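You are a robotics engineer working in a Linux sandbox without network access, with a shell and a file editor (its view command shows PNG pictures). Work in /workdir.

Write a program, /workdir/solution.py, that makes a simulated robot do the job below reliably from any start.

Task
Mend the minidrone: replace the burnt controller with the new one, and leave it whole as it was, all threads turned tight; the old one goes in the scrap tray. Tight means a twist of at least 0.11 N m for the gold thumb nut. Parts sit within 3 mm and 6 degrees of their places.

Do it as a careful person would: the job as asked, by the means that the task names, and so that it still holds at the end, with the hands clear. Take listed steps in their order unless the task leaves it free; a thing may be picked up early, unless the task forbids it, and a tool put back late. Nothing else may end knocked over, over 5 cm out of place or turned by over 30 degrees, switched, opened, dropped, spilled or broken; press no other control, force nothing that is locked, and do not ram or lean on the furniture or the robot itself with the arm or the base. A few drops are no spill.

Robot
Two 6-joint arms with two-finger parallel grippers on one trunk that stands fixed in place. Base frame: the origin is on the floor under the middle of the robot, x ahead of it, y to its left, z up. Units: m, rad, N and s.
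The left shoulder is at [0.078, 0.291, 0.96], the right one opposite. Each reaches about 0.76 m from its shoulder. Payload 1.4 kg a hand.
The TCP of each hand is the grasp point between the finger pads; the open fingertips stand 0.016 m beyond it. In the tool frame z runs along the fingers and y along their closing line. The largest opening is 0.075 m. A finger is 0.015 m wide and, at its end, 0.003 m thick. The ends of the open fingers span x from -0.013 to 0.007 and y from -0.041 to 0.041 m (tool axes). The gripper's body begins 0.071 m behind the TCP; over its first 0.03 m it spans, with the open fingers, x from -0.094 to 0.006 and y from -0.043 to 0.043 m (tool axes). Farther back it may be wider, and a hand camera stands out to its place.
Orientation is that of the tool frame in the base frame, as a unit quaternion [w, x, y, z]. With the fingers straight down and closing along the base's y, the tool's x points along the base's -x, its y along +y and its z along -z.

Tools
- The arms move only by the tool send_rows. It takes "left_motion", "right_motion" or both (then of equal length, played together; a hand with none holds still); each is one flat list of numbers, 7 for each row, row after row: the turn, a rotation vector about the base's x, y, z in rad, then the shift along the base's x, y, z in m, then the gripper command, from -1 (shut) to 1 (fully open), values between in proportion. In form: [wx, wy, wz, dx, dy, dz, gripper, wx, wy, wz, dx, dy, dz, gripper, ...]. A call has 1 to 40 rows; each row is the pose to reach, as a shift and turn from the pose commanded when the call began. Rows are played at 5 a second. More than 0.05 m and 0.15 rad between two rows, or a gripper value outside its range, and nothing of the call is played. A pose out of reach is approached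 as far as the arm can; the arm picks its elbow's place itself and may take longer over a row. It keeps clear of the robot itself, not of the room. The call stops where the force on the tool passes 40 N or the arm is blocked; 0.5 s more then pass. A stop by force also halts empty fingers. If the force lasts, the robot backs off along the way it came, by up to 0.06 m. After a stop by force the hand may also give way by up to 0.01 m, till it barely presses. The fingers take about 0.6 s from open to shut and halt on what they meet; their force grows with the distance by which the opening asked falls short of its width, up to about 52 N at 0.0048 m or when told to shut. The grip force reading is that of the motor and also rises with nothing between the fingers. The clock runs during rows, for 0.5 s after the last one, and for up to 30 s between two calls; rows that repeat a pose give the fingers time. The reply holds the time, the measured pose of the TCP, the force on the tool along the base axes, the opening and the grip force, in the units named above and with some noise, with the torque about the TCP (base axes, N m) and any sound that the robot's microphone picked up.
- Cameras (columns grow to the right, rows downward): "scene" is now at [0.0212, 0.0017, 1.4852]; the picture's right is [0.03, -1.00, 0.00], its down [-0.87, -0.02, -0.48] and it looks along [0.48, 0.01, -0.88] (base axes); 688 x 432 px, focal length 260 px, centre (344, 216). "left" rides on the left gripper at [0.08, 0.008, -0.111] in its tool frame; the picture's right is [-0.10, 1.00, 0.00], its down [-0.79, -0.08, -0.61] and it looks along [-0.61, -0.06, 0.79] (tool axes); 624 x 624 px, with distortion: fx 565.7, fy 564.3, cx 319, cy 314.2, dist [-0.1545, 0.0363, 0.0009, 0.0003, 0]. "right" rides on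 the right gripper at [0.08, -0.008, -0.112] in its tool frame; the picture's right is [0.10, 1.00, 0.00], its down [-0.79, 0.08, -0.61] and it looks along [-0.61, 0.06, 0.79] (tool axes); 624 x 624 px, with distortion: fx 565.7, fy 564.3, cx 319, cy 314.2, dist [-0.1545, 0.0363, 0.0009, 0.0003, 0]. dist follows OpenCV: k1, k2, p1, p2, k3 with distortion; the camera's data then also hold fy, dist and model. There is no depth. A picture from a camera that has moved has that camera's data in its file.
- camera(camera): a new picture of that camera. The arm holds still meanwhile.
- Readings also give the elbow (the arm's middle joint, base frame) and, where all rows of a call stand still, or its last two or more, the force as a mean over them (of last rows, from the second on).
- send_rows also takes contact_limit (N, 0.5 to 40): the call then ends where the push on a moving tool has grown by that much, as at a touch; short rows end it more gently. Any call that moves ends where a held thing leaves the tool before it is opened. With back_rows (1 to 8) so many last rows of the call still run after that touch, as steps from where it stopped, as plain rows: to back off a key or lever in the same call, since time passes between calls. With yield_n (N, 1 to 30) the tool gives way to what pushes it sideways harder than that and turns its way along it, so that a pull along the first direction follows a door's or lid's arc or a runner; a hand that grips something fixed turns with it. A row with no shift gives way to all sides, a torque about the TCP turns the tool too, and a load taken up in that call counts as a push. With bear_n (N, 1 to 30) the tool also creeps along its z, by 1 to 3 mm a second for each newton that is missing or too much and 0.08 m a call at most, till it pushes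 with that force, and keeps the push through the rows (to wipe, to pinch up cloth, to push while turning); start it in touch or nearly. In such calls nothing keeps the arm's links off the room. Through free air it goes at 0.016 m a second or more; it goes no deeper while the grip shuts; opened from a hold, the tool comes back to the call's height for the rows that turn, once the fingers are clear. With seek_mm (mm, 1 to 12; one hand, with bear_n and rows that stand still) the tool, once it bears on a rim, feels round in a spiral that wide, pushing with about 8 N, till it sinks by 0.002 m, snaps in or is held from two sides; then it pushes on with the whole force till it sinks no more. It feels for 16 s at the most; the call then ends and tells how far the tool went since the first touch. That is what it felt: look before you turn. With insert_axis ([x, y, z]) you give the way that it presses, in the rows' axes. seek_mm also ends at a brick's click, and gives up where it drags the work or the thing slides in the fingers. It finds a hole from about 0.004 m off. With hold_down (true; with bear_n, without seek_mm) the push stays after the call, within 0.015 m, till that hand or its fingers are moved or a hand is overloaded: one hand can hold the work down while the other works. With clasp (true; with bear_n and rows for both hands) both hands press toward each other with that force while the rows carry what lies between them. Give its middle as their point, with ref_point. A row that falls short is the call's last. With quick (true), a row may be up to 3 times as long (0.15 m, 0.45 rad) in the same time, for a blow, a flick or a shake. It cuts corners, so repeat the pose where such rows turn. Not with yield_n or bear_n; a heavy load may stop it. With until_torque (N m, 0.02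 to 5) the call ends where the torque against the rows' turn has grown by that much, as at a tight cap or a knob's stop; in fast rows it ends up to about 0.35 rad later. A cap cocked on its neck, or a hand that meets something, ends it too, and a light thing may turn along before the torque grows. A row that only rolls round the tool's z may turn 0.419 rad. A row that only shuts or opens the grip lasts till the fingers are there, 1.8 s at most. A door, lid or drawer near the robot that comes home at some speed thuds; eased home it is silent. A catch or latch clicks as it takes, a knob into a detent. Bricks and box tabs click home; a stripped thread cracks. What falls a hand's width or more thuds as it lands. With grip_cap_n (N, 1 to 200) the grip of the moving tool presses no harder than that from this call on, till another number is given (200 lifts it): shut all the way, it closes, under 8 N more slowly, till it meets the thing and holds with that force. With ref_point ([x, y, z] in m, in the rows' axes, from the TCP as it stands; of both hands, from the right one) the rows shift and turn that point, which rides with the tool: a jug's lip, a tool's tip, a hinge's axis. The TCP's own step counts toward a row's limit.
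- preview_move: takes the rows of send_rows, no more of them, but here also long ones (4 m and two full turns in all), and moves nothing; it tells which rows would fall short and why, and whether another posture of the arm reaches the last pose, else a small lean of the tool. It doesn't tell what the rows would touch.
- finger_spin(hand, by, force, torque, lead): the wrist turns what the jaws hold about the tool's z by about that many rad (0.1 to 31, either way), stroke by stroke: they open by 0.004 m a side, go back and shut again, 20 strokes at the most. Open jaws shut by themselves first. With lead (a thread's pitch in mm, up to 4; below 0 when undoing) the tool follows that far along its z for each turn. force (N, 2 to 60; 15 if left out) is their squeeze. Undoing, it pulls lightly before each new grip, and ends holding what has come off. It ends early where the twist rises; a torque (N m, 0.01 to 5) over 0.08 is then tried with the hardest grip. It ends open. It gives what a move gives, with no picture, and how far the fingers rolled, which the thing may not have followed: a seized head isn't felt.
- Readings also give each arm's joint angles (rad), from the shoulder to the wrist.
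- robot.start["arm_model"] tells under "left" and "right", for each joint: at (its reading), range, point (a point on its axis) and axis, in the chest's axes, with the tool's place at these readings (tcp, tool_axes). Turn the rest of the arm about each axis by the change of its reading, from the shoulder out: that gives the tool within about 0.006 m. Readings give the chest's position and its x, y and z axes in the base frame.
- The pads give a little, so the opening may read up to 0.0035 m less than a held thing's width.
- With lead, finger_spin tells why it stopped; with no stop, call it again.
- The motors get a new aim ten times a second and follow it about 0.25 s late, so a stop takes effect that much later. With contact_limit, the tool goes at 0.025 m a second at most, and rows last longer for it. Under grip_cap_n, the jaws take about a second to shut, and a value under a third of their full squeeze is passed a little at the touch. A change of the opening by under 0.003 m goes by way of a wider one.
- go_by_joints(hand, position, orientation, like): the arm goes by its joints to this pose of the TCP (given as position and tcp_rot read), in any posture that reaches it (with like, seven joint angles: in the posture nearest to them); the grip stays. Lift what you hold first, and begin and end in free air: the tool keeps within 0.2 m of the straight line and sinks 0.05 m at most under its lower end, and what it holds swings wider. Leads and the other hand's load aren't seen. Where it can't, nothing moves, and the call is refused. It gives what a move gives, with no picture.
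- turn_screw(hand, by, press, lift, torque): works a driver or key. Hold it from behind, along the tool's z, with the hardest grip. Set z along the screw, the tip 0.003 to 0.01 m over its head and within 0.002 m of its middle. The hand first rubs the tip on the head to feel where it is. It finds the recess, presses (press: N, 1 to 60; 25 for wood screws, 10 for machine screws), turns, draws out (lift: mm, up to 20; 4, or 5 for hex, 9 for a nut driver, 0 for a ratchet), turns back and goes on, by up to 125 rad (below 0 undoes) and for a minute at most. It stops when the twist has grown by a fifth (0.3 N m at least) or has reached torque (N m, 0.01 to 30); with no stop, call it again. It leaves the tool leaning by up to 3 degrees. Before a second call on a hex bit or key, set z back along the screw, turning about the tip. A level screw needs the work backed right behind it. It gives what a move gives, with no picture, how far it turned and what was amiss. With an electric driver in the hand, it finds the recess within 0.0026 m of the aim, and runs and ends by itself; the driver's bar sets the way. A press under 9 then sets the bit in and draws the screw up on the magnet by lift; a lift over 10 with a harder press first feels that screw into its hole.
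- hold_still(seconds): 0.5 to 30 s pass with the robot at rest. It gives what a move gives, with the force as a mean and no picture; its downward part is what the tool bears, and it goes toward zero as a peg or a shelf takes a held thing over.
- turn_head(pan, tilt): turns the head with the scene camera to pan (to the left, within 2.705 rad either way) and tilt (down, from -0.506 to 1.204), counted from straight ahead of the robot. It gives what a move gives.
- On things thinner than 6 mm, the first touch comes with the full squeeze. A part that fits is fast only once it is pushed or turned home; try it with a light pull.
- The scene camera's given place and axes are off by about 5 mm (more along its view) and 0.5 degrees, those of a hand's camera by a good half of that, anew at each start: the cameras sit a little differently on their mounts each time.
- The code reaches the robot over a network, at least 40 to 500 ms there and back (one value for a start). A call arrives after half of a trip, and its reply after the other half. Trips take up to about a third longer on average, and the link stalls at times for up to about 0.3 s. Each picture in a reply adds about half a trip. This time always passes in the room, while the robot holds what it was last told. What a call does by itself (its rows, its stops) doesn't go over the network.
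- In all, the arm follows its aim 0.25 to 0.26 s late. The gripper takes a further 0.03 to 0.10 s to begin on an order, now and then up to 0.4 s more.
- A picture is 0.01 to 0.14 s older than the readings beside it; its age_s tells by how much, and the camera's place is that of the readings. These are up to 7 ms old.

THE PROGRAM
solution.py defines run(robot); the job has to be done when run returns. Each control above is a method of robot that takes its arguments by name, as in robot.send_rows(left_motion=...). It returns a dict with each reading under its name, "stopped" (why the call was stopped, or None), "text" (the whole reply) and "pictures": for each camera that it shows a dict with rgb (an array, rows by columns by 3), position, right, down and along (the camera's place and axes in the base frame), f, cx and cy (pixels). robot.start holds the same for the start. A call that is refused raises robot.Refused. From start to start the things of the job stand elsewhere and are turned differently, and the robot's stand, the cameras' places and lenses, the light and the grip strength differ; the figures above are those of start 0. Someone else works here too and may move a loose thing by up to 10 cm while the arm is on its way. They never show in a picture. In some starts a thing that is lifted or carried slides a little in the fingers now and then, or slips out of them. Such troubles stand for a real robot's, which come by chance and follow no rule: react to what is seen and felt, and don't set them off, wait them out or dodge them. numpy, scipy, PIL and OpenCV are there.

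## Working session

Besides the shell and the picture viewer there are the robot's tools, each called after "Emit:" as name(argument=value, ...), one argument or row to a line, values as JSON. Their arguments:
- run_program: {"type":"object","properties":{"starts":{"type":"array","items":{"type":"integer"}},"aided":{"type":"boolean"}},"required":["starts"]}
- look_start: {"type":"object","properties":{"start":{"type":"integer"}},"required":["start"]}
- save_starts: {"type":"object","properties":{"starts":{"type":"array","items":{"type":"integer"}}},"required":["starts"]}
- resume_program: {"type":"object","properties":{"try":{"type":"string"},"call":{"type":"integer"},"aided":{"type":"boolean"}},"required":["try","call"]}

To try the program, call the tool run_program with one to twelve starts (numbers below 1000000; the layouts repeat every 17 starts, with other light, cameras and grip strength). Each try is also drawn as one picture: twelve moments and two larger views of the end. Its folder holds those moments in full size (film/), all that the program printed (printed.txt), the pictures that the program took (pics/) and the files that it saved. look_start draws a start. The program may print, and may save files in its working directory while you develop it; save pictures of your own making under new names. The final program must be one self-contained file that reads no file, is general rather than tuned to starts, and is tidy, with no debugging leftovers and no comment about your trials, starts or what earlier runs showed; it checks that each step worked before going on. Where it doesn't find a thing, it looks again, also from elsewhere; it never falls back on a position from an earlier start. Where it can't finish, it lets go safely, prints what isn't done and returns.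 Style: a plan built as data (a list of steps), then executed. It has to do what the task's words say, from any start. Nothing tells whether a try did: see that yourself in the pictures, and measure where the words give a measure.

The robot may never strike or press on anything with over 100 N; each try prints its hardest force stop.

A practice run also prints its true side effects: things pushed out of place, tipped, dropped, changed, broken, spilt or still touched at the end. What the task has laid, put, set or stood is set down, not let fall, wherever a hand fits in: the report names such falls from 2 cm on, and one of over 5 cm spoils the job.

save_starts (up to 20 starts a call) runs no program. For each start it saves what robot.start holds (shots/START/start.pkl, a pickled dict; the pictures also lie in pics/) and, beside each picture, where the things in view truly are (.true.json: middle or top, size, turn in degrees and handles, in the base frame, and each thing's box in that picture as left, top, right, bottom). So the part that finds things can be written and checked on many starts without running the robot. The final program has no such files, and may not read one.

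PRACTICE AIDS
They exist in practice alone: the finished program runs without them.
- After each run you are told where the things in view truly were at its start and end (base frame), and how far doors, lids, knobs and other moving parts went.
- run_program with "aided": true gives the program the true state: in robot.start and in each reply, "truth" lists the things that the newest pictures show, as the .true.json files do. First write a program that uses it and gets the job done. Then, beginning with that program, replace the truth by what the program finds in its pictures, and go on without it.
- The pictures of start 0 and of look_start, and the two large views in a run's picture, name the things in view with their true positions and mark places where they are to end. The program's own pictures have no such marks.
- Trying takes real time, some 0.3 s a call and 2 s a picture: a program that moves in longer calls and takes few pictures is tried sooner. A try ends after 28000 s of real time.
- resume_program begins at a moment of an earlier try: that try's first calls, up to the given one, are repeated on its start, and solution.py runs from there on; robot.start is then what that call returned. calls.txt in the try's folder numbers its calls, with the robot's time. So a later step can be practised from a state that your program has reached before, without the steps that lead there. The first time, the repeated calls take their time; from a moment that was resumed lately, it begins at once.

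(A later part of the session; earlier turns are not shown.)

```bash
cd /workdir && ls runs | tail -20 && cat runs/032_start38/trace.txt | cut -c1-220 | head -150
```

```text
029_start4
029_start5
029_start6
029_start7
029_start8
030_start0
031_start18
031_start20
031_start21
031_start26
031_start27
031_start28
031_start30
031_start31
031_start32
031_start33
032_start18
032_start21
032_start34
032_start38
  0.0 n=0 ===== survey
 10.2 n=4 ===== find new controller
 17.4 n=6 find jig False 0.79 -0.03
 17.4 n=6    look jig jig:114/136 fra:125/191 bur:17/30 fli:58/67 can:66/98 fir:68/70 sec:70/70 jump [-4.6  0.1 -2. ]
 22.2 n=8 find new controller False 0.91 0.02
 22.2 n=8 way round [54. -0.  0.  1.]
 22.2 n=8    look new controller new:148/162 jump [-0.4 -0.8  3.2]
 22.2 n=8 ===== find scrap tray
 31.4 n=11 find jig False 0.78 -0.01
 31.4 n=11    look jig jig:135/136 fra:117/200 bur:18/25 fli:51/58 can:66/93 fir:67/70 sec:53/70 jump [-2.2  7.3 -0.7]
 36.0 n=13 find scrap tray False 0.79 0.0
 36.0 n=13    look scrap tray scr:86/110 jump [-0.4 -0.7  3.7]
 36.0 n=13 ===== make_room new controller
 36.0 n=13 ===== make_room canopy
 36.0 n=13 ===== make_room flight board
 36.0 n=13 ===== unscrew first nut
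 36.0 n=13 stroke left [ 0.5  -1.66  0.74]
 70.2 n=15    look jig jig:56/56 fra:72/85 bur:0/1 fli:5/5 can:46/48 fir:62/70 sec:0/0 jump [ 0.1  2.  -0.4]
 74.5 n=17    look jig jig:64/64 fra:74/92 bur:8/9 fli:13/13 can:78/89 fir:62/70 sec:16/16 jump [-0.3 -1.  -0.6]
 74.5 n=17 servo [-4.4  0.4 -6.1  1.5 19.  -4.8]
 78.1 n=19    look jig jig:60/60 fra:74/92 bur:8/8 fli:12/12 can:74/84 fir:62/70 sec:4/4 jump [0.2 0.4 0.3]
 78.1 n=19 servo [ 1.4  1.2  2.4 -3.8 -3.7  1.7]
 81.6 n=21    look jig jig:64/64 fra:76/92 bur:8/9 fli:13/13 can:78/87 fir:62/70 sec:12/12 jump [-1.3  0.8 -2. ]
 81.6 n=21 servo [-1.6  0.6 -3.7  2.4  9.   2.3]
 85.5 n=24 lowered 0.0
 85.5 n=25    look jig jig:58/58 fra:70/90 bur:10/11 fli:16/16 can:77/87 fir:62/70 sec:20/29 jump [ 1.4 -0.6  1.9]
 85.5 n=25 straddle [ 1.1 -0.6  1.9 -2.4 -0.4  2.7]
 91.7 n=27    look jig jig:52/53 fra:71/90 bur:9/9 fli:13/13 can:72/83 fir:63/70 sec:8/8 jump [-0.4 -3.   0.9]
 91.7 n=27 wind 0.29 [ 1.8 -6.7  4.2]
 94.4 n=29    look jig jig:52/52 fra:64/76 bur:0/0 fli:0/0 can:40/40 fir:64/70 sec:0/0 jump [-1.2 -0.7 -0.2]
 98.0 n=31    look jig jig:64/64 fra:73/92 bur:8/9 fli:14/14 can:77/87 fir:62/70 sec:16/16 jump [ 0.9  2.7 -1.3]
 98.0 n=31 servo [-0.3  2.9 -2.9  1.1 11.2  5.2]
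101.6 n=33    look jig jig:62/62 fra:75/92 bur:6/7 fli:12/12 can:75/84 fir:62/70 sec:0/0 jump [0.7 0.4 0.7]
101.6 n=33 servo [-0.6  0.6  1.8  2.   1.5 -2. ]
105.4 n=36 lowered -0.9
105.4 n=37    look jig jig:62/62 fra:70/90 bur:11/12 fli:18/18 can:77/86 fir:59/70 sec:24/37 jump [-0.  -0.1 -0.2]
105.4 n=37 straddle [-1.1  0.5 -1.1  4.1  7.3 -1.9]
111.7 n=39    look jig jig:56/58 fra:73/91 bur:9/9 fli:13/13 can:74/85 fir:62/70 sec:15/15 jump [-0.6 -2.4  1. ]
111.7 n=39 wind 0.49 [ 0.8 -4.6  3.7]
114.6 n=41    look jig jig:52/52 fra:65/77 bur:0/0 fli:0/0 can:42/43 fir:62/70 sec:0/0 jump [-0.4  0.6 -0.4]
118.1 n=43    look jig jig:62/64 fra:73/92 bur:8/9 fli:13/13 can:77/87 fir:61/70 sec:12/12 jump [ 1.4  2.1 -0.4]
118.1 n=43 servo [ 0.   1.3 -2.1  1.2  7.9  4.8]
121.7 n=46 lowered -0.1
121.7 n=47    look jig jig:62/62 fra:71/90 bur:11/12 fli:18/18 can:81/88 fir:60/70 sec:25/37 jump [0.5 0.8 0. ]
121.7 n=47 straddle [ 0.   1.1 -0.1  1.7 10.9  4. ]
127.9 n=49    look jig jig:56/58 fra:69/90 bur:8/9 fli:13/13 can:74/84 fir:62/70 sec:12/12 jump [-0.6 -2.7  0.8]
127.9 n=49 wind 0.89 [ 1.9 -4.7  4.7]
130.6 n=51    look jig jig:52/52 fra:63/74 bur:0/0 fli:0/0 can:39/40 fir:65/70 sec:0/0 jump [-0.2 -0.4  0.5]
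134.3 n=53    look jig jig:64/66 fra:71/92 bur:8/9 fli:14/14 can:77/87 fir:62/70 sec:16/16 jump [ 1.5  2.3 -0.8]
134.3 n=53 servo [ 0.8  3.9 -1.7  0.1  7.   5.6]
137.7 n=55    look jig jig:60/60 fra:74/92 bur:6/7 fli:10/11 can:70/79 fir:61/70 sec:0/0 jump [0.4 0.7 0.3]
137.7 n=55 servo [ 1.  -0.3  4.6 -8.  -8.4 -4. ]
141.9 n=58 lowered 0.2
141.9 n=59    look jig jig:56/56 fra:71/90 bur:10/11 fli:16/16 can:75/85 fir:65/70 sec:22/29 jump [-0.4  0.2 -0.9]
141.9 n=59 straddle [  2.6  -3.   -0.5 -10.8 -11.5  -3.2]
147.6 n=62    look jig jig:62/64 fra:73/92 bur:8/9 fli:13/13 can:78/87 fir:62/70 sec:12/12 jump [0.5 0.1 0.3]
147.6 n=62 servo [-0.5  0.  -4.8  1.2  8.5  0.9]
151.2 n=65 lowered -0.9
151.2 n=66    look jig jig:60/62 fra:70/90 bur:10/11 fli:18/18 can:76/86 fir:61/70 sec:22/31 jump [-0.1 -0.3  0.2]
151.2 n=66 straddle [ 0.1 -0.4 -0.6  0.7  8.7  0.4]
157.9 n=68    look jig jig:54/56 fra:71/91 bur:8/9 fli:13/13 can:72/84 fir:66/70 sec:12/12 jump [-0.8 -2.3  0.9]
157.9 n=68 wind 1.18 [ 3.2 -4.2  5.9]
160.4 n=70    look jig jig:50/50 fra:64/74 bur:0/0 fli:0/0 can:36/39 fir:63/70 sec:0/0 jump [-0.8 -0.8 -0.5]
163.9 n=72    look jig jig:56/56 fra:74/92 bur:6/7 fli:10/11 can:71/80 fir:63/70 sec:0/0 jump [ 1.   3.3 -0.6]
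163.9 n=72 servo [  5.4   1.4   7.6 -11.  -20.8   5.5]
167.4 n=74    look jig jig:60/62 fra:77/92 bur:7/8 fli:11/12 can:72/85 fir:63/70 sec:0/0 jump [-0.6  0.5 -1.6]
167.4 n=74 servo [ 1.1 -0.5 -0.9 -0.9 -1.6  2.5]
170.9 n=77 lowered 2.5
175.8 n=81 lowered 1.5
175.8 n=82    look jig jig:62/64 fra:71/91 bur:9/10 fli:15/15 can:77/86 fir:65/70 sec:20/21 jump [ 1.2 -0.8  1.6]
175.8 n=82 straddle [-0.4 -0.1  3.2  0.6  4.3 -1.2]
181.3 n=85    look jig jig:66/69 fra:74/92 bur:10/11 fli:14/15 can:83/90 fir:63/70 sec:20/23 jump [ 0.2  0.2 -0.1]
181.3 n=85 servo [-3.6  2.1 -9.9  7.7 27.   0.2]
184.8 n=87    look jig jig:64/66 fra:77/92 bur:6/7 fli:11/11 can:74/84 fir:64/70 sec:0/0 jump [-0.2 -0.1  0.3]
184.8 n=87 servo [-2.3  0.4  0.1  0.8  7.3 -3.6]
188.2 n=89    look jig jig:58/58 fra:74/92 bur:6/7 fli:11/11 can:70/79 fir:63/70 sec:0/0 jump [0.1 0.1 0.2]
188.2 n=89 servo [  2.6   0.    5.1  -4.7 -14.6  -1.8]
191.7 n=91    look jig jig:58/58 fra:74/91 bur:5/6 fli:9/10 can:67/75 fir:64/70 sec:0/0 jump [-0.7  0.  -1.3]
191.7 n=91 servo [  2.5  -1.7   5.1  -6.5 -14.   -0.4]
195.1 n=93    look jig jig:62/62 fra:75/92 bur:6/7 fli:11/12 can:72/83 fir:61/70 sec:0/0 jump [ 0.7 -0.   1. ]
195.1 n=93 servo [-0.1  0.3  1.7 -2.2 -0.6  0.7]
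199.3 n=96 lowered 1.9
199.3 n=97    look jig jig:60/62 fra:71/91 bur:9/10 fli:15/16 can:74/86 fir:66/70 sec:19/23 jump [ 0.2  0.4 -0.2]
199.3 n=97 straddle [-0.4 -0.3  1.7  4.1  1.6 -1.3]
205.8 n=99    look jig jig:60/62 fra:71/91 bur:8/9 fli:14/14 can:77/86 fir:63/70 sec:16/16 jump [-0.8 -2.6  1.1]
205.8 n=99 wind 1.33 [ 0.1 -3.8  2.2]
212.4 n=101    look jig jig:62/64 fra:70/91 bur:10/11 fli:17/17 can:80/89 fir:65/70 sec:23/29 jump [-0.1 -0.5  0.2]
212.4 n=101 wind 1.7 [ 0.1 -0.3 -0.8]
218.7 n=103    look jig jig:62/64 fra:72/91 bur:10/11 fli:17/17 can:77/89 fir:59/70 sec:23/29 jump [0.2 0.1 0.1]
218.7 n=103 wind 1.97 [-0.7  0.6  0.1]
225.0 n=105    look jig jig:62/62 fra:71/90 bur:10/11 fli:18/18 can:81/88 fir:61/70 sec:21/31 jump [-0.3  0.1 -0.1]
225.0 n=105 wind 2.16 [ 1.   0.6 -0.1]
231.2 n=107    look jig jig:62/63 fra:71/90 bur:10/11 fli:17/18 can:81/89 fir:60/70 sec:21/31 jump [ 0.1  0.1 -0.2]
231.2 n=107 wind 2.48 [ 0.5  0.6 -1.1]
237.7 n=109    look jig jig:60/60 fra:70/90 bur:9/10 fli:16/16 can:79/87 fir:62/70 sec:21/25 jump [0.  0.1 0.2]
237.7 n=109 wind 2.69 [ 0.4 -0.3  0.2]
244.2 n=111    look jig jig:56/56 fra:69/90 bur:10/11 fli:16/16 can:84/87 fir:61/70 sec:21/29 jump [-0.2 -0.1 -0.5]
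244.2 n=111 wind 2.99 [ 3.3 -1.1 -0.4]
250.6 n=113    look jig jig:62/64 fra:73/92 bur:9/10 fli:15/15 can:88/90 fir:64/70 sec:19/23 jump [ 0.4 -0.1  0.4]
250.6 n=113 wind 3.25 [-1.2 -0.1  0.4]
257.0 n=115    look jig jig:62/64 fra:71/91 bur:10/11 fli:15/16 can:85/89 fir:62/70 sec:22/27 jump [-0.  -0.1 -0. ]
257.0 n=115 wind 3.49 [-0.8  0.7 -0.1]
263.6 n=117    look jig jig:60/61 fra:70/90 bur:10/11 fli:15/16 can:83/88 fir:66/70 sec:22/29 jump [-0.4  0.3 -0.3]
263.6 n=117 wind 3.79 [ 0.7  0.2 -0.7]
269.9 n=119    look jig jig:60/62 fra:71/90 bur:9/10 fli:15/16 can:83/88 fir:64/70 sec:20/23 jump [-0.2 -0.2  0.1]
269.9 n=119 wind 4.01 [ 0.4 -0.8 -0.6]
276.4 n=121    look jig jig:60/62 fra:73/91 bur:9/10 fli:15/15 can:87/90 fir:61/70 sec:20/21 jump [ 0.3 -0.   0.1]
276.4 n=121 wind 4.3 [-0.5 -0.5 -0.4]
283.1 n=123    look jig jig:62/64 fra:73/92 bur:9/10 fli:16/16 can:84/89 fir:62/70 sec:19/23 jump [-0.3  0.3  0.1]
283.1 n=123 wind 4.42 [-0.8  1.1  0.3]
284.5 n=124 gap 0.019
288.1 n=127    look jig jig:29/60 fra:102/159 bur:16/29 fli:57/65 can:48/82 fir:41/44 sec:61/70 jump [ 0.2  1.7 -1.4]
293.5 n=133    look jig jig:36/60 fra:101/157 bur:16/29 fli:55/65 can:73/91 fir:41/44 sec:63/70 jump [ 1.5 -2.9  0.6]
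293.5 n=133 pulled 5.4 lift 4.5 gain 0.2
295.6 n=134 put back [0.8 1.2 1. ]
296.6 n=135 put back [1.2 2.1 0.7]
300.6 n=138    look jig jig:62/64 fra:73/92 bur:9/10 fli:10/11 can:85/90 fir:66/70 sec:16/16 jump [-0.4 -1.5  0.7]
302.1 n=139 gap 0.018
305.6 n=142    look jig jig:33/58 fra:109/156 bur:16/28 fli:55/67 can:50/87 fir:38/46 sec:61/70 jump [ 0.2  0.8 -1.4]
307.1 n=144    look jig jig:45/61 fra:112/161 bur:16/28 fli:55/65 can:79/104 fir:39/46 sec:59/70 jump [-0.2 -1.2  0.7]
307.1 n=144 pulled 10.5 lift 4.9 gain 4.9
309.7 n=146    look jig jig:54/74 fra:103/163 bur:15/27 fli:51/60 can:87/112 fir:37/46 sec:59/70 jump [-0.7 -0.8 -0.3]
309.7 n=146 ===== set_aside first nut
309.7 n=146 set down first nut [-104.  -24.] -1.56 room 12.0
314.1 n=148    look jig jig:76/108 fra:115/178 bur:19/35 fli:34/38 can:39/51 fir:43/46 sec:41/41 jump [-0.1  0.6  0.1]
317.8 n=150 press 14.0 11.9
319.0 n=151 press 9.0 7.0
320.2 n=152 press 4.0 1.3
321.3 n=153 press -1.0 0.1
322.5 n=154 press -6.0 -0.2
326.4 n=158    look first nut fir:55/70 jump [ 0.  -0.  -1.2]
326.4 n=158 ===== unscrew second nut
326.4 n=158 stroke left [ 0.26 -1.7   1.  ]
333.3 n=160    look jig jig:118/123 fra:147/197 bur:17/20 fli:21/22 can:118/126 sec:62/70 jump [-0.5 -2.7  0.5]
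337.1 n=162    look jig jig:113/125 fra:152/202 bur:17/18 fli:11/12 can:73/81 sec:59/70 jump [ 0.4  3.2 -0.6]
337.1 n=162 servo [-4.   3.  -0.2  1.8 21.8  1.7]
340.5 n=164    look jig jig:109/123 fra:152/200 bur:14/16 fli:10/11 can:72/78 sec:59/70 jump [-0.2 -0.1 -0.3]
340.5 n=164 servo [-3.4  1.1 -4.7  2.  18.8 -6.4]
344.1 n=166    look jig jig:115/123 fra:130/179 bur:12/13 fli:9/10 can:95/103 sec:58/70 jump [-0.1  0.2  0.4]
344.1 n=166 servo [  1.9  -1.3   6.1  -5.2 -13.2  -3.8]
347.6 n=168    look jig jig:115/125 fra:138/187 bur:11/12 fli:7/8 can:79/86 sec:59/70 jump [ 0.2 -0.1  0.1]
347.6 n=168 servo [ 0.1  0.7  2.  -3.8  2.  -0.4]
351.4 n=171 lowered -5.0
356.9 n=175 lowered -1.6
356.9 n=176    look jig jig:112/130 fra:133/181 bur:8/9 fli:0/1 can:68/73 sec:56/70 jump [-0.1 -0.2 -0.5]
356.9 n=176 straddle [-2.2 -0.3 -2.2  6.3 10.2  0.6]
363.6 n=178    look jig jig:109/123 fra:119/166 bur:5/6 fli:0/2 can:71/79 sec:60/70 jump [ 0.1 -2.4  1.2]
363.6 n=178 wind 0.28 [ 1.2 -2.9 -0. ]
370.6 n=180    look jig jig:110/127 fra:118/165 bur:4/6 fli:0/0 can:71/78 sec:60/70 jump [ 0.1 -0.  -0.2]
370.6 n=180 wind 0.62 [ 1.2 -0.8 -1.3]
```

```bash
cd /workdir && wc -l src/*.py && cat src/f_job.py
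```

```text
    86 src/a_geometry.py
   225 src/b_vision.py
    60 src/base0.py
   116 src/c_models.py
   279 src/d_arm.py
   164 src/e_bench.py
   724 src/f_job.py
   112 src/vis0.py
    19 src/x1.py
    26 src/x10.py
    30 src/x2.py
    63 src/x3.py
    15 src/x4.py
    15 src/x4b.py
    63 src/x5.py
    67 src/x6.py
    19 src/x7.py
    15 src/x7b.py
    20 src/x8.py
     7 src/x9.py
    43 src/x_common.py
    91 src/z_dev.py
  2259 total


# ------------------------------------------------------------------- the job

TILTS, FAR_TILTS = (.22, .32, .42, .5), (.32, .5, .58, .66)
GRIP_FORCE, NUT_FORCE = 25, 30
TIGHT = .2                                                   # N m
LEAD = .00075 / (2 * np.pi)                                  # how far a nut rises for each radian
LOOSE_RISE, THREAD_RISE = .0044, .0048                       # between these heights a nut comes off its thread
SEARCH = (0, 0, .0012, -.0012, .0022, -.0022)                # how far ahead of its seat a part is offered, try by try


def grasp(kind, yaw, tilt):
    """The tool's pose in a part's frame."""
    height = kind.low + .004 * np.cos(tilt) + .007 * np.sin(tilt)
    return shift(0, kind.bulge / 2 * abs(np.cos(yaw)), height) @ hand_turn(yaw, tilt) @ shift(.0015, 0, -.012)


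def gape(kind):
    return kind.width + kind.bulge / 2 + .015


def footprint(kind):
    """Points that a part covers on the bench."""
    return np.c_[grid((0, 0), 1, .5).reshape(-1, 2) * kind.size, np.zeros(25)]


def fingerprint(kind, G):
    """Points that the open fingertips cover in the grasp G."""
    return apply(G, [[x, side * (gape(kind) / 2 + .003), .016] for x in (-.007, .007) for side in (-1, 1)])


class Job:
    def __init__(self, robot):
        self.robot = robot
        self.arms = [Arm(robot, side) for side in ('right', 'left')]
        self.jig = Thing('jig', JIG, play=FIXED)
        self.frame = Thing('frame', FRAME, self.jig, play=SEATED)
        self.tray = Thing('scrap tray', TRAY)
        self.things = [self.jig, self.frame, self.tray, Thing('new controller', CONTROLLER, None, shift(z=.0265)),
                       Thing('burnt controller', CONTROLLER, self.frame, shift(z=.0265), SEATED),
                       Thing('flight board', BOARD, self.frame, shift(z=.0355), SEATED),
                       Thing('canopy', CANOPY, self.frame, shift(z=.052), SEATED),
                       Thing('first nut', NUT, self.frame, shift(0, -STUD_Y, .054), THREADED),
                       Thing('second nut', NUT, self.frame, shift(0, STUD_Y, .054), THREADED)]
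        self.named = {thing.name: thing for thing in self.things}
        self.bench = None

    # ---- seeing

    def family(self, root, arm=None):
        """A thing on the bench with what it carries, and what the arm holds."""
        return [root] + [thing for thing in self.things if thing is not root and thing.root in (root, arm)]

    def accept(self, arm, things, fit):
        """Takes over what a fit tells about the things and about the arm."""
        for thing, local, count in zip(things, fit.locals, fit.counts):
            thing.met, thing.shown = count
            if thing.share > .2 and thing is not things[0]:
                thing.local = local
        root, before = things[0], arm.pose
        root.local = root.local if root is self.jig else level(arm.eye @ fit.seen, BENCH)
        arm.anchor(root.pose @ inv(arm.mount @ fit.seen))
        trace_look(self, arm, things, fit, before)

    def picture(self, arm):
        view = arm.picture()
        if arm.gap > WIDE - .001 and len(arm.finger_views) < 4:
            arm.calibrate(view)
        return view

    def look(self, arm, root, span=20):
        """Measures where the hand is with respect to a thing on the bench."""
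        view, things = self.picture(arm), self.family(root, arm)
        for span in dict.fromkeys((span, 90, 0)):
            fit = track(view, things, inv(arm.eye) @ root.pose, arm, span)
            if share_of(things, fit) > root.kind.sure:
                self.accept(arm, things, fit)
                self.check_hold(arm, view)
                return view
            trace('weak look', span, fit.counts)
        raise Trouble('the %s is not where it was' % root.name)

    def check_course(self, arm):
        """Sets the arm right by the jig, where enough of it is in view."""
        things = self.family(self.jig, arm)
        fit = track(self.picture(arm), things, inv(arm.eye) @ self.jig.pose, arm, 60)
        if share_of(things, fit, 100) > .5 and fit.counts[1, 0] > 15:
            self.accept(arm, things, fit)

    def check_hold(self, arm, view, doubt=False):
        """Follows a held part that has slid in the fingers."""
        part = self.held(arm)
        if part and not self.grips(arm, part):
            raise Trouble('the %s has slipped out' % part.name)
        if part and (doubt or part.share < .5):
            local, share = refit(view, arm, part)
            trace('refit', part.name, part.share, share, mm(difference(local, part.local)))
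            if share > part.share + (.05 if doubt else .2):
                part.local = local

    def grips(self, arm, part):
        return -.003 < arm.gap - part.kind.width < .002 + part.kind.bulge

    def places_like(self, thing, view, eye, screens, centre, radius):
        """Places in a picture that have the thing's colour and are not taken by its twin or by the drone."""
        taken = [(other.pose[:2, 3], other.kind.size[0] * 1.2) for other in self.things if other is not thing
                 and (other.kind is thing.kind or other is self.jig) and not isinstance(other.root, Arm)]
        return [place for place in patches(view, eye, screens, thing.kind, centre, radius)
                if all(np.abs(place[:2, 3] - middle).max() > half for middle, half in taken)]

    def glance(self, thing, view):
        """Sets the thing where the head's picture shows it, and tells whether it does so clearly."""
        guesses = []
        for place in self.places_like(thing, view, view.given, [], np.array([.5, 0]), .45):
            fit = recognise(view, self.family(thing), view.given, place)
            guesses.append(place)
            if share_of(self.family(thing), fit) > .5:
                thing.local = standing(view.given, fit.seen)
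                return True
        thing.local = guesses[0] if guesses else thing.local
        return False

    def overview(self, pan=0., tilt=1.):
        for arm in self.arms:
            arm.rest()
        self.robot.turn_head(pan=pan, tilt=tilt)
        return View(self.robot.camera(camera='scene')['pictures']['scene'])

    def viewpoint(self, place, arms, heading=None, aside=0):
        """An arm and a pose from which its camera looks at a place."""
        for tilt in (.2, .35, .5):
            for arm in arms:
                bearing = arm.chain.bearing(place)
                for yaw in [heading] * (heading is not None) + [bearing + turn for turn in (0, .8, -.8, 1.5, -1.5)]:
                    T = shift(*place[:2, 3], TRAVEL + .01) @ spin(yaw + aside) @ shift(-.01 - .2 * tilt) @ hand_turn(0, tilt)
                    if arm.bend(T) > .55:
                        return arm, T
        return None, None

    def haunts(self, thing):
        """Where to look for a thing: where it was last, near there, where the head sees its colour, round the jig."""
        last = thing.pose
        yield last
        yield from (shift(.08 * np.cos(angle), .08 * np.sin(angle)) @ last for angle in np.arange(4) * np.pi / 2)
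        view = self.overview()
        yield from self.places_like(thing, view, view.given, [], last[:2, 3], .4)
        yield from (self.jig.pose @ spin(angle) @ shift(.19) for angle in np.arange(8) * np.pi / 4)

    def spot(self, arm, thing, place):
        """Takes a picture and finds the thing in it. Else gives the place, if any, that is worth a closer look."""
        view, things, period = self.picture(arm), self.family(thing, arm), thing.kind.period
        spots = self.places_like(thing, view, arm.eye, arm.screens(), place[:2, 3], .15)
        for spot in [None] + spots:
            if spot is None:
                fit = track(view, things, inv(arm.eye) @ thing.pose, arm, 130 if thing is self.jig else 60)
            else:
                fit = recognise(view, things, arm.eye, spot @ spin(yaw_of(thing.pose)), arm)
            share = share_of(things, fit)
            turned = wrap(yaw_of(thing.pose) - yaw_of(arm.eye @ fit.seen))
            turn = spin(np.round(turned / period) * period if period else turned)
            trace('find', thing.name, spot is not None and mm(spot[:2, 3] - place[:2, 3]), round(share, 2), round(turned, 2))
            if share > thing.kind.sure + .05:
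                turn = way_round(view, thing.kind, fit.seen) if thing.kind.token else turn
                if turn is not None:
                    self.accept(arm, things, fit._replace(seen=fit.seen @ turn))
                    return True, None
        return False, spots[0] if spots else None

    def find(self, thing, arms=None):
        """Finds a thing on the bench with a hand's camera."""
        for place in self.haunts(thing):
            for turn in (0, .7, -.7):
                near = sorted(self.arms, key=lambda arm: np.linalg.norm(arm.pose[:2, 3] - place[:2, 3]))
                arm, T = self.viewpoint(place, arms or near, thing.heading, turn)
                if arm is None:
                    break
                if thing is not self.jig:
                    self.meet(arm)
                self.go(arm, T, None if self.held(arm) else WIDE)
                found, place = self.spot(arm, thing, place)
                if found:
                    return arm
                if place is None:
                    break
        raise Trouble('the %s is not to be seen' % thing.name)

    # ---- choosing

    def held(self, arm):
        return next((thing for thing in self.things if thing.base is arm), None)

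    def clearance(self, part):
        """A function that gives how far points are from the bench's edge and from all things but the part."""
        free = self.bench.bare.copy()
        for thing in self.things:
            for P in [thing.pose] * (thing.base is None) + [thing.berth]:
                if P is not None and thing is not part:
                    free &= ~self.bench.covered(thing.kind, P, .008 if thing.kind.width else .012 if thing is self.tray else .002)
        return self.bench.clearance(free)

    def bare_places(self, part):
        """Poses on the bench with room for the part and the fingers, the handiest first."""
        least, here, found = self.clearance(part), part.pose, []
        points = np.r_[footprint(part.kind), fingerprint(part.kind, grasp(part.kind, np.pi / 2, 0))]
        places = self.bench.places[::2, ::2].reshape(-1, 2)
        away = np.linalg.norm(places - (here[:2, 3] + self.jig.pose[:2, 3]) / 2, axis=1)
        mover = part.base if isinstance(part.base, Arm) else min(self.arms, key=lambda arm: arm.distance(here[:3, 3]))
        nearest = np.min([arm.distance(places) for arm in self.arms], 0)
        effort = away + 2 * np.maximum(nearest - .46, 0) + np.maximum(mover.distance(places) - .48, 0)
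        for yaw in yaw_of(self.jig.pose) + np.arange(8) * np.pi / 4:
            room = least(places[:, None] + apply(spin(yaw), points)[:, :2])
            cost = effort + .025 * abs(wrap(yaw - yaw_of(here))) + 900 * np.maximum(.022 - room, 0) ** 2
            found += [(cost[i], *places[i], yaw) for i in np.nonzero((room > .005) & (away < .3))[0]]
        return [shift(x, y, BENCH) @ spin(yaw) for _, x, y, yaw in sorted(found)]

    def yaws(self, part, far=False):
        """The ways to grip a part. Only one that lies far out is also gripped the way that does not suit the drone."""
        return np.arange(8) * np.pi / 4 if part.kind is NUT else (np.pi / 2, -np.pi / 2) + (0, np.pi) * far

    def works(self, arm, T):
        """Whether the arm gets to T from above, with its camera clear of the drone."""
        camera = apply(inv(self.jig.pose) @ T, CAMERA_CHIN)[:, None]
        top = .073 if self.named['canopy'].base is self.frame else .060
        peaks = np.array([(*motor, .055) for motor in MOTORS] + [(0, y, top) for y in (-STUD_Y, 0, STUD_Y)])
        clear = (np.linalg.norm((camera - peaks)[..., :2], axis=-1) > .033) | (camera[..., 2] > peaks[:, 2] + .007)
        return clear.all() and arm.bend(T) > .55 and arm.bend(up(T, .045)) > .4

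    def grasps(self, part, P, arms=None, tilts=TILTS, far=False):
        """The arms and grasps that can take the part at P, the best first."""
        least, found = self.clearance(part), []
        for arm in arms or self.arms:
            for tilt in tilts:
                for yaw in self.yaws(part, far):
                    G = grasp(part.kind, yaw, tilt)
                    cramped = max(0, .01 - least(apply(P, fingerprint(part.kind, G)))) if P[2, 3] < BENCH + .005 else 0
                    if self.works(arm, P @ G):
                        failures = sum(side == arm.side and np.allclose(G, H) for side, H in part.failed_grasps)
                        strain = tilt + .05 * abs(arm.chain.roll(P @ G)) + arm.distance(P[:3, 3]) + max(0, .95 - arm.bend(P @ G))
                        found.append((strain + 100 * cramped + .25 * failures, arm, G))
        return [entry[1:] for entry in sorted(found, key=lambda entry: entry[0])]

    def route(self, part, P, goals, *means):
        """An arm, a grasp and a goal such that the part gets there from P in one go."""
        for arm, G in self.grasps(part, P, *means):
            for goal in goals:
                if self.works(arm, goal @ G):
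                    return arm, G, goal
        return None

    def detour(self, part, goals, *means):
        """The route to a place on the bench from which the part gets to one of the goals in one go, or else in two."""
        begins = self.grasps(part, part.pose) or self.grasps(part, part.pose, None, FAR_TILTS, part.base is None)
        places = self.bare_places(part) if begins else []
        for _ in range(2):
            ends = {(arm, G.tobytes()): (arm, G) for goal in goals[:8] for arm, G in self.grasps(part, goal, *means)}
            goals, means = [], ()
            for place in places:
                if any(self.works(arm, place @ G) for arm, G in ends.values()):
                    goals.append(place)
                    for arm, G in begins:
                        if self.works(arm, place @ G):
                            return arm, G, place
        return None

    def stroke(self, nut):
        """The arm, its tilt, and the least and greatest yaw of the longest turn that it can give a nut on its stud."""
        P, best = level(self.frame.pose @ nut.seat, BENCH + nut.seat[2, 3]), (0,)
        for arm in self.arms:
            turns = arm.chain.bearing(P) - yaw_of(P) + np.arange(-18, 19) * .1
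            for tilt in (.26, .34, .42, .5):
                good = turns[[self.works(arm, P @ grasp(NUT, yaw, tilt)) for yaw in turns]]
< truncated lines 296-422 >
..., up(goal, .045))
        self.check_course(arm)
        arm.move(up(goal, .02), .008)
        if not self.press(arm, goal, .035) or arm.pose[2, 3] > goal[2, 3] + .012:
            self.bench.bare &= ~self.bench.covered(part.kind, place, 0)
            arm.move(up(goal, .045), .008)
            self.check_hold(arm, self.picture(arm), doubt=True)
            raise Trouble('the %s does not come to lie on the bench' % part.name)
        arm.anchor(up(arm.pose, goal[2, 3] - arm.pose[2, 3]))
        self.let_go(part, None, STANDING if part.kind is NUT else LYING)
        part.local, part.berth = level(part.local, BENCH), None
        self.look(arm, part, 60)

    def rise(self, part):
        return (inv(self.frame.pose @ part.seat) @ part.pose)[2, 3]

    # ---- turning nuts

    def axis(self, nut):
        """The upright pose at a nut, turned as the frame is."""
        return shift(*nut.pose[:3, 3]) @ spin(yaw_of(self.frame.pose))

    def sweep(self, arm, P, G, start, end):
        """Commands that turn the hand from P @ spin(start) @ G to P @ spin(end) @ G."""
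        count = int(abs(end - start) / .38) + 3
        speeds = np.minimum(1, .4 * np.minimum(np.arange(count) + 1, count - np.arange(count)))
        path = [arm.aim]
        for yaw in start + (end - start) * np.cumsum(speeds) / speeds.sum():
            path.append(arm.angles(P @ spin(yaw) @ G, path[-1]))
        return arm.ahead(path[1:])

    def wind(self, arm, nut, G, start, end):
        """One stroke: shuts the fingers, turns, opens them and turns back."""
        P, here = self.axis(nut), arm.command
        arm.bias += .5 * (arm.aim - arm.q)
        there, back = self.sweep(arm, P, G, start, end), self.sweep(arm, P, G, end, start)
        arm.play([here] + there + [there[-1]] * 2 + back, [0.] * (len(there) + 2) + [gape(NUT)] * (len(back) + 1),
                 quick=True, grip_cap_n=NUT_FORCE)
        self.look(arm, self.jig)
        trace('wind', mm(self.rise(nut), 2), mm(difference(arm.pose, nut.pose @ spin(start) @ G)[:3]))
        if np.linalg.norm(difference(arm.pose, self.axis(nut) @ spin(start) @ G)[:3]) > .0045:
            self.straddle(arm, nut, spin(start) @ G)

    def turn_back(self, arm, nut, G, start, end):
        arm.relax(gape(NUT))
        arm.play(self.sweep(arm, self.axis(nut), G, start, end), quick=True)
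        self.look(arm, self.jig)

    def comes_off(self, arm, nut, turn):
        """Turns a gripped nut and lifts it a little. Tells whether that takes it off its stud. If not, the drone
        has come along and is put back."""
        def height():
            self.look(arm, self.jig)
            return (inv(self.frame.pose) @ arm.pose)[2, 3]

        free = False
        try:
            arm.play(turn, quick=True)
            arm.relax()
            before, start, known = height(), arm.pose, (arm.offsets, arm.anchors)
            for aim in np.arange(.003, .014, .002):
                arm.move(up(start, aim))
                if arm.pose[2, 3] > start[2, 3] + .0025:
                    break
            lift = arm.pose[2, 3] - start[2, 3]
            self.frame.play = LOOSE
            gain = height() - before
            free = gain > .0015
            trace('pulled', mm(self.rise(nut)), 'lift', mm(lift), 'gain', mm(gain))
            arm.offsets, arm.anchors = known
            for step in range(0 if free else 7):
                arm.move(shift(*spin(2 * step)[:2, 0] * .001 * min(step, 3), -.002 - .001 * step) @ start)
                trace('put back', mm(difference(arm.pose, start)[:3]))
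                if arm.pose[2, 3] < start[2, 3] + .001:
                    break
        finally:
            self.frame.local, self.frame.play = self.frame.seat, SEATED
            if not free:
                nut.base, nut.local, nut.play = self.frame, up(nut.seat, THREAD_RISE), THREADED
        return free

    def catch_thread(self, nut):
        """Sets a nut on its stud and gives it a short turn, until it holds against a light pull."""
        arm, tilt, _, start = nut.stroke
        self.fetch(nut, lambda: [self.frame.pose @ nut.seat @ spin(start - yaw) for yaw in self.yaws(nut)], [arm], [tilt])
        nut.local, end = nut.local @ spin(heading_of(inv(nut.local)) - start), start - .8
        for ahead in SEARCH:
            excess = self.offer(nut, ahead) - NUT.rise
            P, G = self.axis(nut), spin(-start) @ inv(nut.local)
            if not self.comes_off(arm, nut, self.sweep(arm, up(P, -.005), G, start, end)):
                return self.turn_back(arm, nut, grasp(NUT, 0, tilt), end, start)
            if abs(excess) < .003:                           # it stood on the stud's tip, which gauges its depth
                ray = apply(nut.pose, [0, 0, NUT.height]) - arm.eye[:3, 3]
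                nut.local, nut.play = inv(arm.pose) @ shift(*-ray * excess / ray[2]) @ nut.pose, GAUGED
        raise Trouble('the %s does not catch its thread' % nut.name)

    def tighten(self, arm, nut, G, start, end, force):
        """Turns a nut in short steps. Tells whether the wrist has come to trail as it does at a tight one."""
        def turn_to(yaw):
            arm.move(P @ spin(yaw) @ G, .03)
            return arm.command[5] - arm.q[5]

        P, yaw, torque = self.axis(nut), start - .25, 0
        idle = turn_to(yaw)
        arm.play([arm.command] * 3, 0., grip_cap_n=force)
        while yaw > end + .25:
            yaw -= .25 if torque < TIGHT / 2 else .12
            torque = abs(turn_to(yaw) - idle) * WRIST_STIFFNESS
            trace('twist', round(torque, 2))
            if torque > TIGHT:
                arm.relax(gape(NUT))
                return True
        self.turn_back(arm, nut, G, yaw, start)
        return False

    # ---- the steps of the plan

    def survey(self):
        for pan, tilt in ((0., 1.), (.4, .9), (-.4, .9)):
            view = self.overview(pan, tilt)
            if self.glance(self.jig, view):
                break
        else:
            raise Trouble('the drone is not to be seen')
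        loose = [self.tray, self.named['new controller']]
        for thing in loose:
            thing.local = self.jig.pose
            self.glance(thing, view)
        self.bench = BenchMap(view, self.jig, loose)

    def meet(self, arm):
        """Lets an arm see the drone from above before it first goes near it."""
        if not arm.anchors:
            self.find(self.jig, [arm])

    def make_room(self, part):
        """Keeps a place on the bench for a part, so that those set aside earlier do not take it."""
        places = self.bare_places(part)
        if part.base is None:
            ends = self.grasps(part, self.frame.pose @ part.seat)
            arms = list(dict(self.grasps(part, part.pose)))
            part.berth = next((place for place in places if any(self.works(arm, place @ G) for arm, G in ends)
                               and self.grasps(part, place, arms)), None)
        else:
            way = self.route(part, part.pose, places)
            part.berth = way and way[2]

    def unscrew(self, nut):
        if nut.base is not self.frame:
            return
        arm, tilt, start, end = nut.stroke = self.stroke(nut)
        G = grasp(NUT, 0, tilt)
        self.straddle(arm, nut, spin(start) @ G)
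        for _ in range(int(60 / (end - start))):
            if self.rise(nut) < LOOSE_RISE:
                self.wind(arm, nut, G, start, end)
                continue
            P = self.axis(nut)
            self.close(arm, nut)
            if self.comes_off(arm, nut, self.sweep(arm, up(P, .001), G, start, end)):
                arm.move(up(arm.pose, .015))
                return self.look(arm, self.jig)
            self.turn_back(arm, nut, G, end, start)
        raise Trouble('the %s does not come off' % nut.name)

    def set_aside(self, part):
        if part.base is not None:
            self.set_down(part, self.fetch(part, lambda: self.bare_places(part)))

    def read_arrow(self, board):
        """The flight board's arrow tells which way round the boards sit in the frame."""
        arms = sorted(self.arms, key=lambda arm: -np.linalg.norm(arm.pose[:2, 3] - arm.home[:2, 3]))
        for aside in (0, .7, -.7):
            arm, T = self.viewpoint(board.pose, arms, heading_of(arms[0].pose), aside)
            self.go(arm, T, WIDE)
            view = self.look(arm, self.jig, 60)
            turn = way_round(view, BOARD, inv(arm.eye) @ board.pose)
            if turn is not None:
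                board.local = board.seat = board.seat @ turn
                old, new = self.named['burnt controller'], self.named['new controller']
                old.local = old.seat = new.seat = level(board.seat, old.seat[2, 3])
                return
        raise Trouble('the arrow on the %s is not to be seen' % board.name)

    def in_tray(self, part):
        return (np.abs((inv(self.tray.pose) @ part.pose)[:3, 3]) < (.045, .03, .02)).all()

    def scrap(self, part):
        if not isinstance(part.base, Arm):
            self.find(self.tray)
        if part.base is None and self.find(part) and self.in_tray(part):
            return part.hand_to(self.tray, LOOSE)
        turns = [spin(eighth * np.pi / 4) for eighth in (2, 6, 0, 4, 1, 3, 5, 7)]
        goal = self.fetch(part, lambda: [self.tray.pose @ shift(z=.004) @ turn for turn in turns])
        arm, inside = part.base, inv(self.tray.pose) @ goal
        self.go(arm, up(goal @ inv(part.local), .07))
        self.look(arm, self.tray, 90)
        goal = self.tray.pose @ inside @ inv(part.local)
        arm.move(up(goal, .015), .012)
        self.press(arm, goal, .025)
        self.let_go(part, self.tray, LOOSE)
        self.look(arm, self.tray, 60)
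        trace('in the tray', mm(part.local[:3, 3]), part.share)
        if part.share < .2 or not self.in_tray(part):
            self.lose(part)
            raise Trouble('the %s is not seen to lie in the tray' % part.name)

    def offer(self, part, ahead):
        """Lowers a held part over its pins or studs. Gives how far above its seat it has come to rest."""
        arm = part.base

        def goal():
            T = self.frame.pose @ part.seat @ inv(part.local)
            return shift(*spin(heading_of(T))[:3, 0] * ahead) @ T

        self.go(arm, up(goal(), part.kind.rise + .025))
        self.check_hold(arm, self.look(arm, self.jig, 60), doubt=ahead != 0 and part.kind is not NUT)
        self.servo(arm, self.jig, lambda: up(goal(), part.kind.rise + .004), .0007, tries=6)
        self.press(arm, goal(), .008)
        self.look(arm, self.jig)
        trace('offered', mm((inv(self.frame.pose @ part.seat) @ part.pose)[:3, 3]))
        return self.rise(part)

    def fit(self, part):
        self.fetch(part, lambda: [self.frame.pose @ part.seat])
        for ahead in SEARCH:
            if self.offer(part, ahead) < .0025:
                arm = self.let_go(part, self.frame, LOOSE)
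                self.look(arm, self.jig)
                miss = difference(part.local, part.seat)
                trace('seated', mm(miss), part.share)
                if part.share < .2 or np.linalg.norm(miss[:3]) > .002 or np.linalg.norm(miss[3:]) > .06:
                    raise Trouble('the %s does not sit right' % part.name)
                part.play = SEATED
                return
            part.base.move(up(part.base.pose, part.kind.rise + .008 - self.rise(part)))
        raise Trouble('the %s does not go home' % part.name)

    def screw_on(self, nut):
        arm, tilt, end, start = nut.stroke
        G = grasp(NUT, 0, tilt)
        if nut.base is self.frame:
            self.straddle(arm, nut, spin(start) @ G)
        else:
            self.catch_thread(nut)
        for _ in range(int(50 / (start - end))):
            if self.rise(nut) > LEAD * (start - end) + .0003:
                self.wind(arm, nut, G, start, end)
        for force in NUT_FORCE + np.linspace(0, 15, int(10 / (start - end)) + 3):
            if self.tighten(arm, nut, G, start, end, force):
                self.look(arm, self.jig)
                trace('tight', mm(self.rise(nut), 2), nut.share); trace_truth(self, 'nut')
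                if nut.share > .3 and self.rise(nut) < .001:
                    return arm.move(up(arm.pose, .03), .008)
                break
        raise Trouble('the %s is not down and tight' % nut.name)

    def withdraw(self):
        for arm in self.arms:
            arm.rest()

    # ---- carrying out the plan

    def lose(self, part):
        """Takes a part to be on the bench, somewhere near where it was."""
        part.hand_to(None, STANDING if part.kind is NUT else LYING)
        part.local = level(part.local, BENCH)

    def recover(self):
        """After a mishap: notes what has been lost, frees the empty hands and lifts them clear."""
        for arm in self.arms:
            part = self.held(arm)
            if part and not self.grips(arm, part):
                self.lose(part)
            if arm.pose[2, 3] < TRAVEL:
                arm.relax(None if self.held(arm) else min(WIDE, max(arm.opening, arm.gap + .012)))
                arm.move(raised(arm.pose), .01)

    def attempt(self, action, *things):
        try:
            action(*things)
            return True
        except (Trouble, self.robot.Refused) as trouble:
            print('Trouble: %s.' % trouble)
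            trace_trouble(self, trouble)
            return False

    def carry_out(self, plan):
        """Takes the steps in turn, each again after a mishap. Gives those that are not done."""
        for index, (action, *names) in enumerate(plan):
            trace_step(self, action, *names)
            for _ in range(5):
                if self.attempt(getattr(self, action), *(self.named[name] for name in names)):
                    break
                self.attempt(self.recover)
            else:
                return plan[index:]
        return []

    def give_up(self):
        for part in filter(None, map(self.held, self.arms)):
            self.attempt(self.put_aside, part)
        self.attempt(self.recover)
        self.attempt(self.withdraw)


PLAN = [('survey',), ('find', 'new controller'), ('find', 'scrap tray'),
        ('make_room', 'new controller'), ('make_room', 'canopy'), ('make_room', 'flight board'),
        ('unscrew', 'first nut'), ('set_aside', 'first nut'),
        ('unscrew', 'second nut'), ('set_aside', 'second nut'),
        ('set_aside', 'canopy'),
        ('read_arrow', 'flight board'), ('set_aside', 'flight board'),
        ('scrap', 'burnt controller'),
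        ('fit', 'new controller'), ('fit', 'flight board'), ('fit', 'canopy'),
        ('screw_on', 'first nut'), ('screw_on', 'second nut'),
        ('withdraw',)]


def run(robot):
    job = Job(robot)
    undone = job.carry_out(PLAN)
    if undone:
        job.give_up()
        print('Not done: %s.' % '; '.join(' '.join(step).replace('_', ' ') for step in undone))
    else:
        print('The minidrone is mended.')
```

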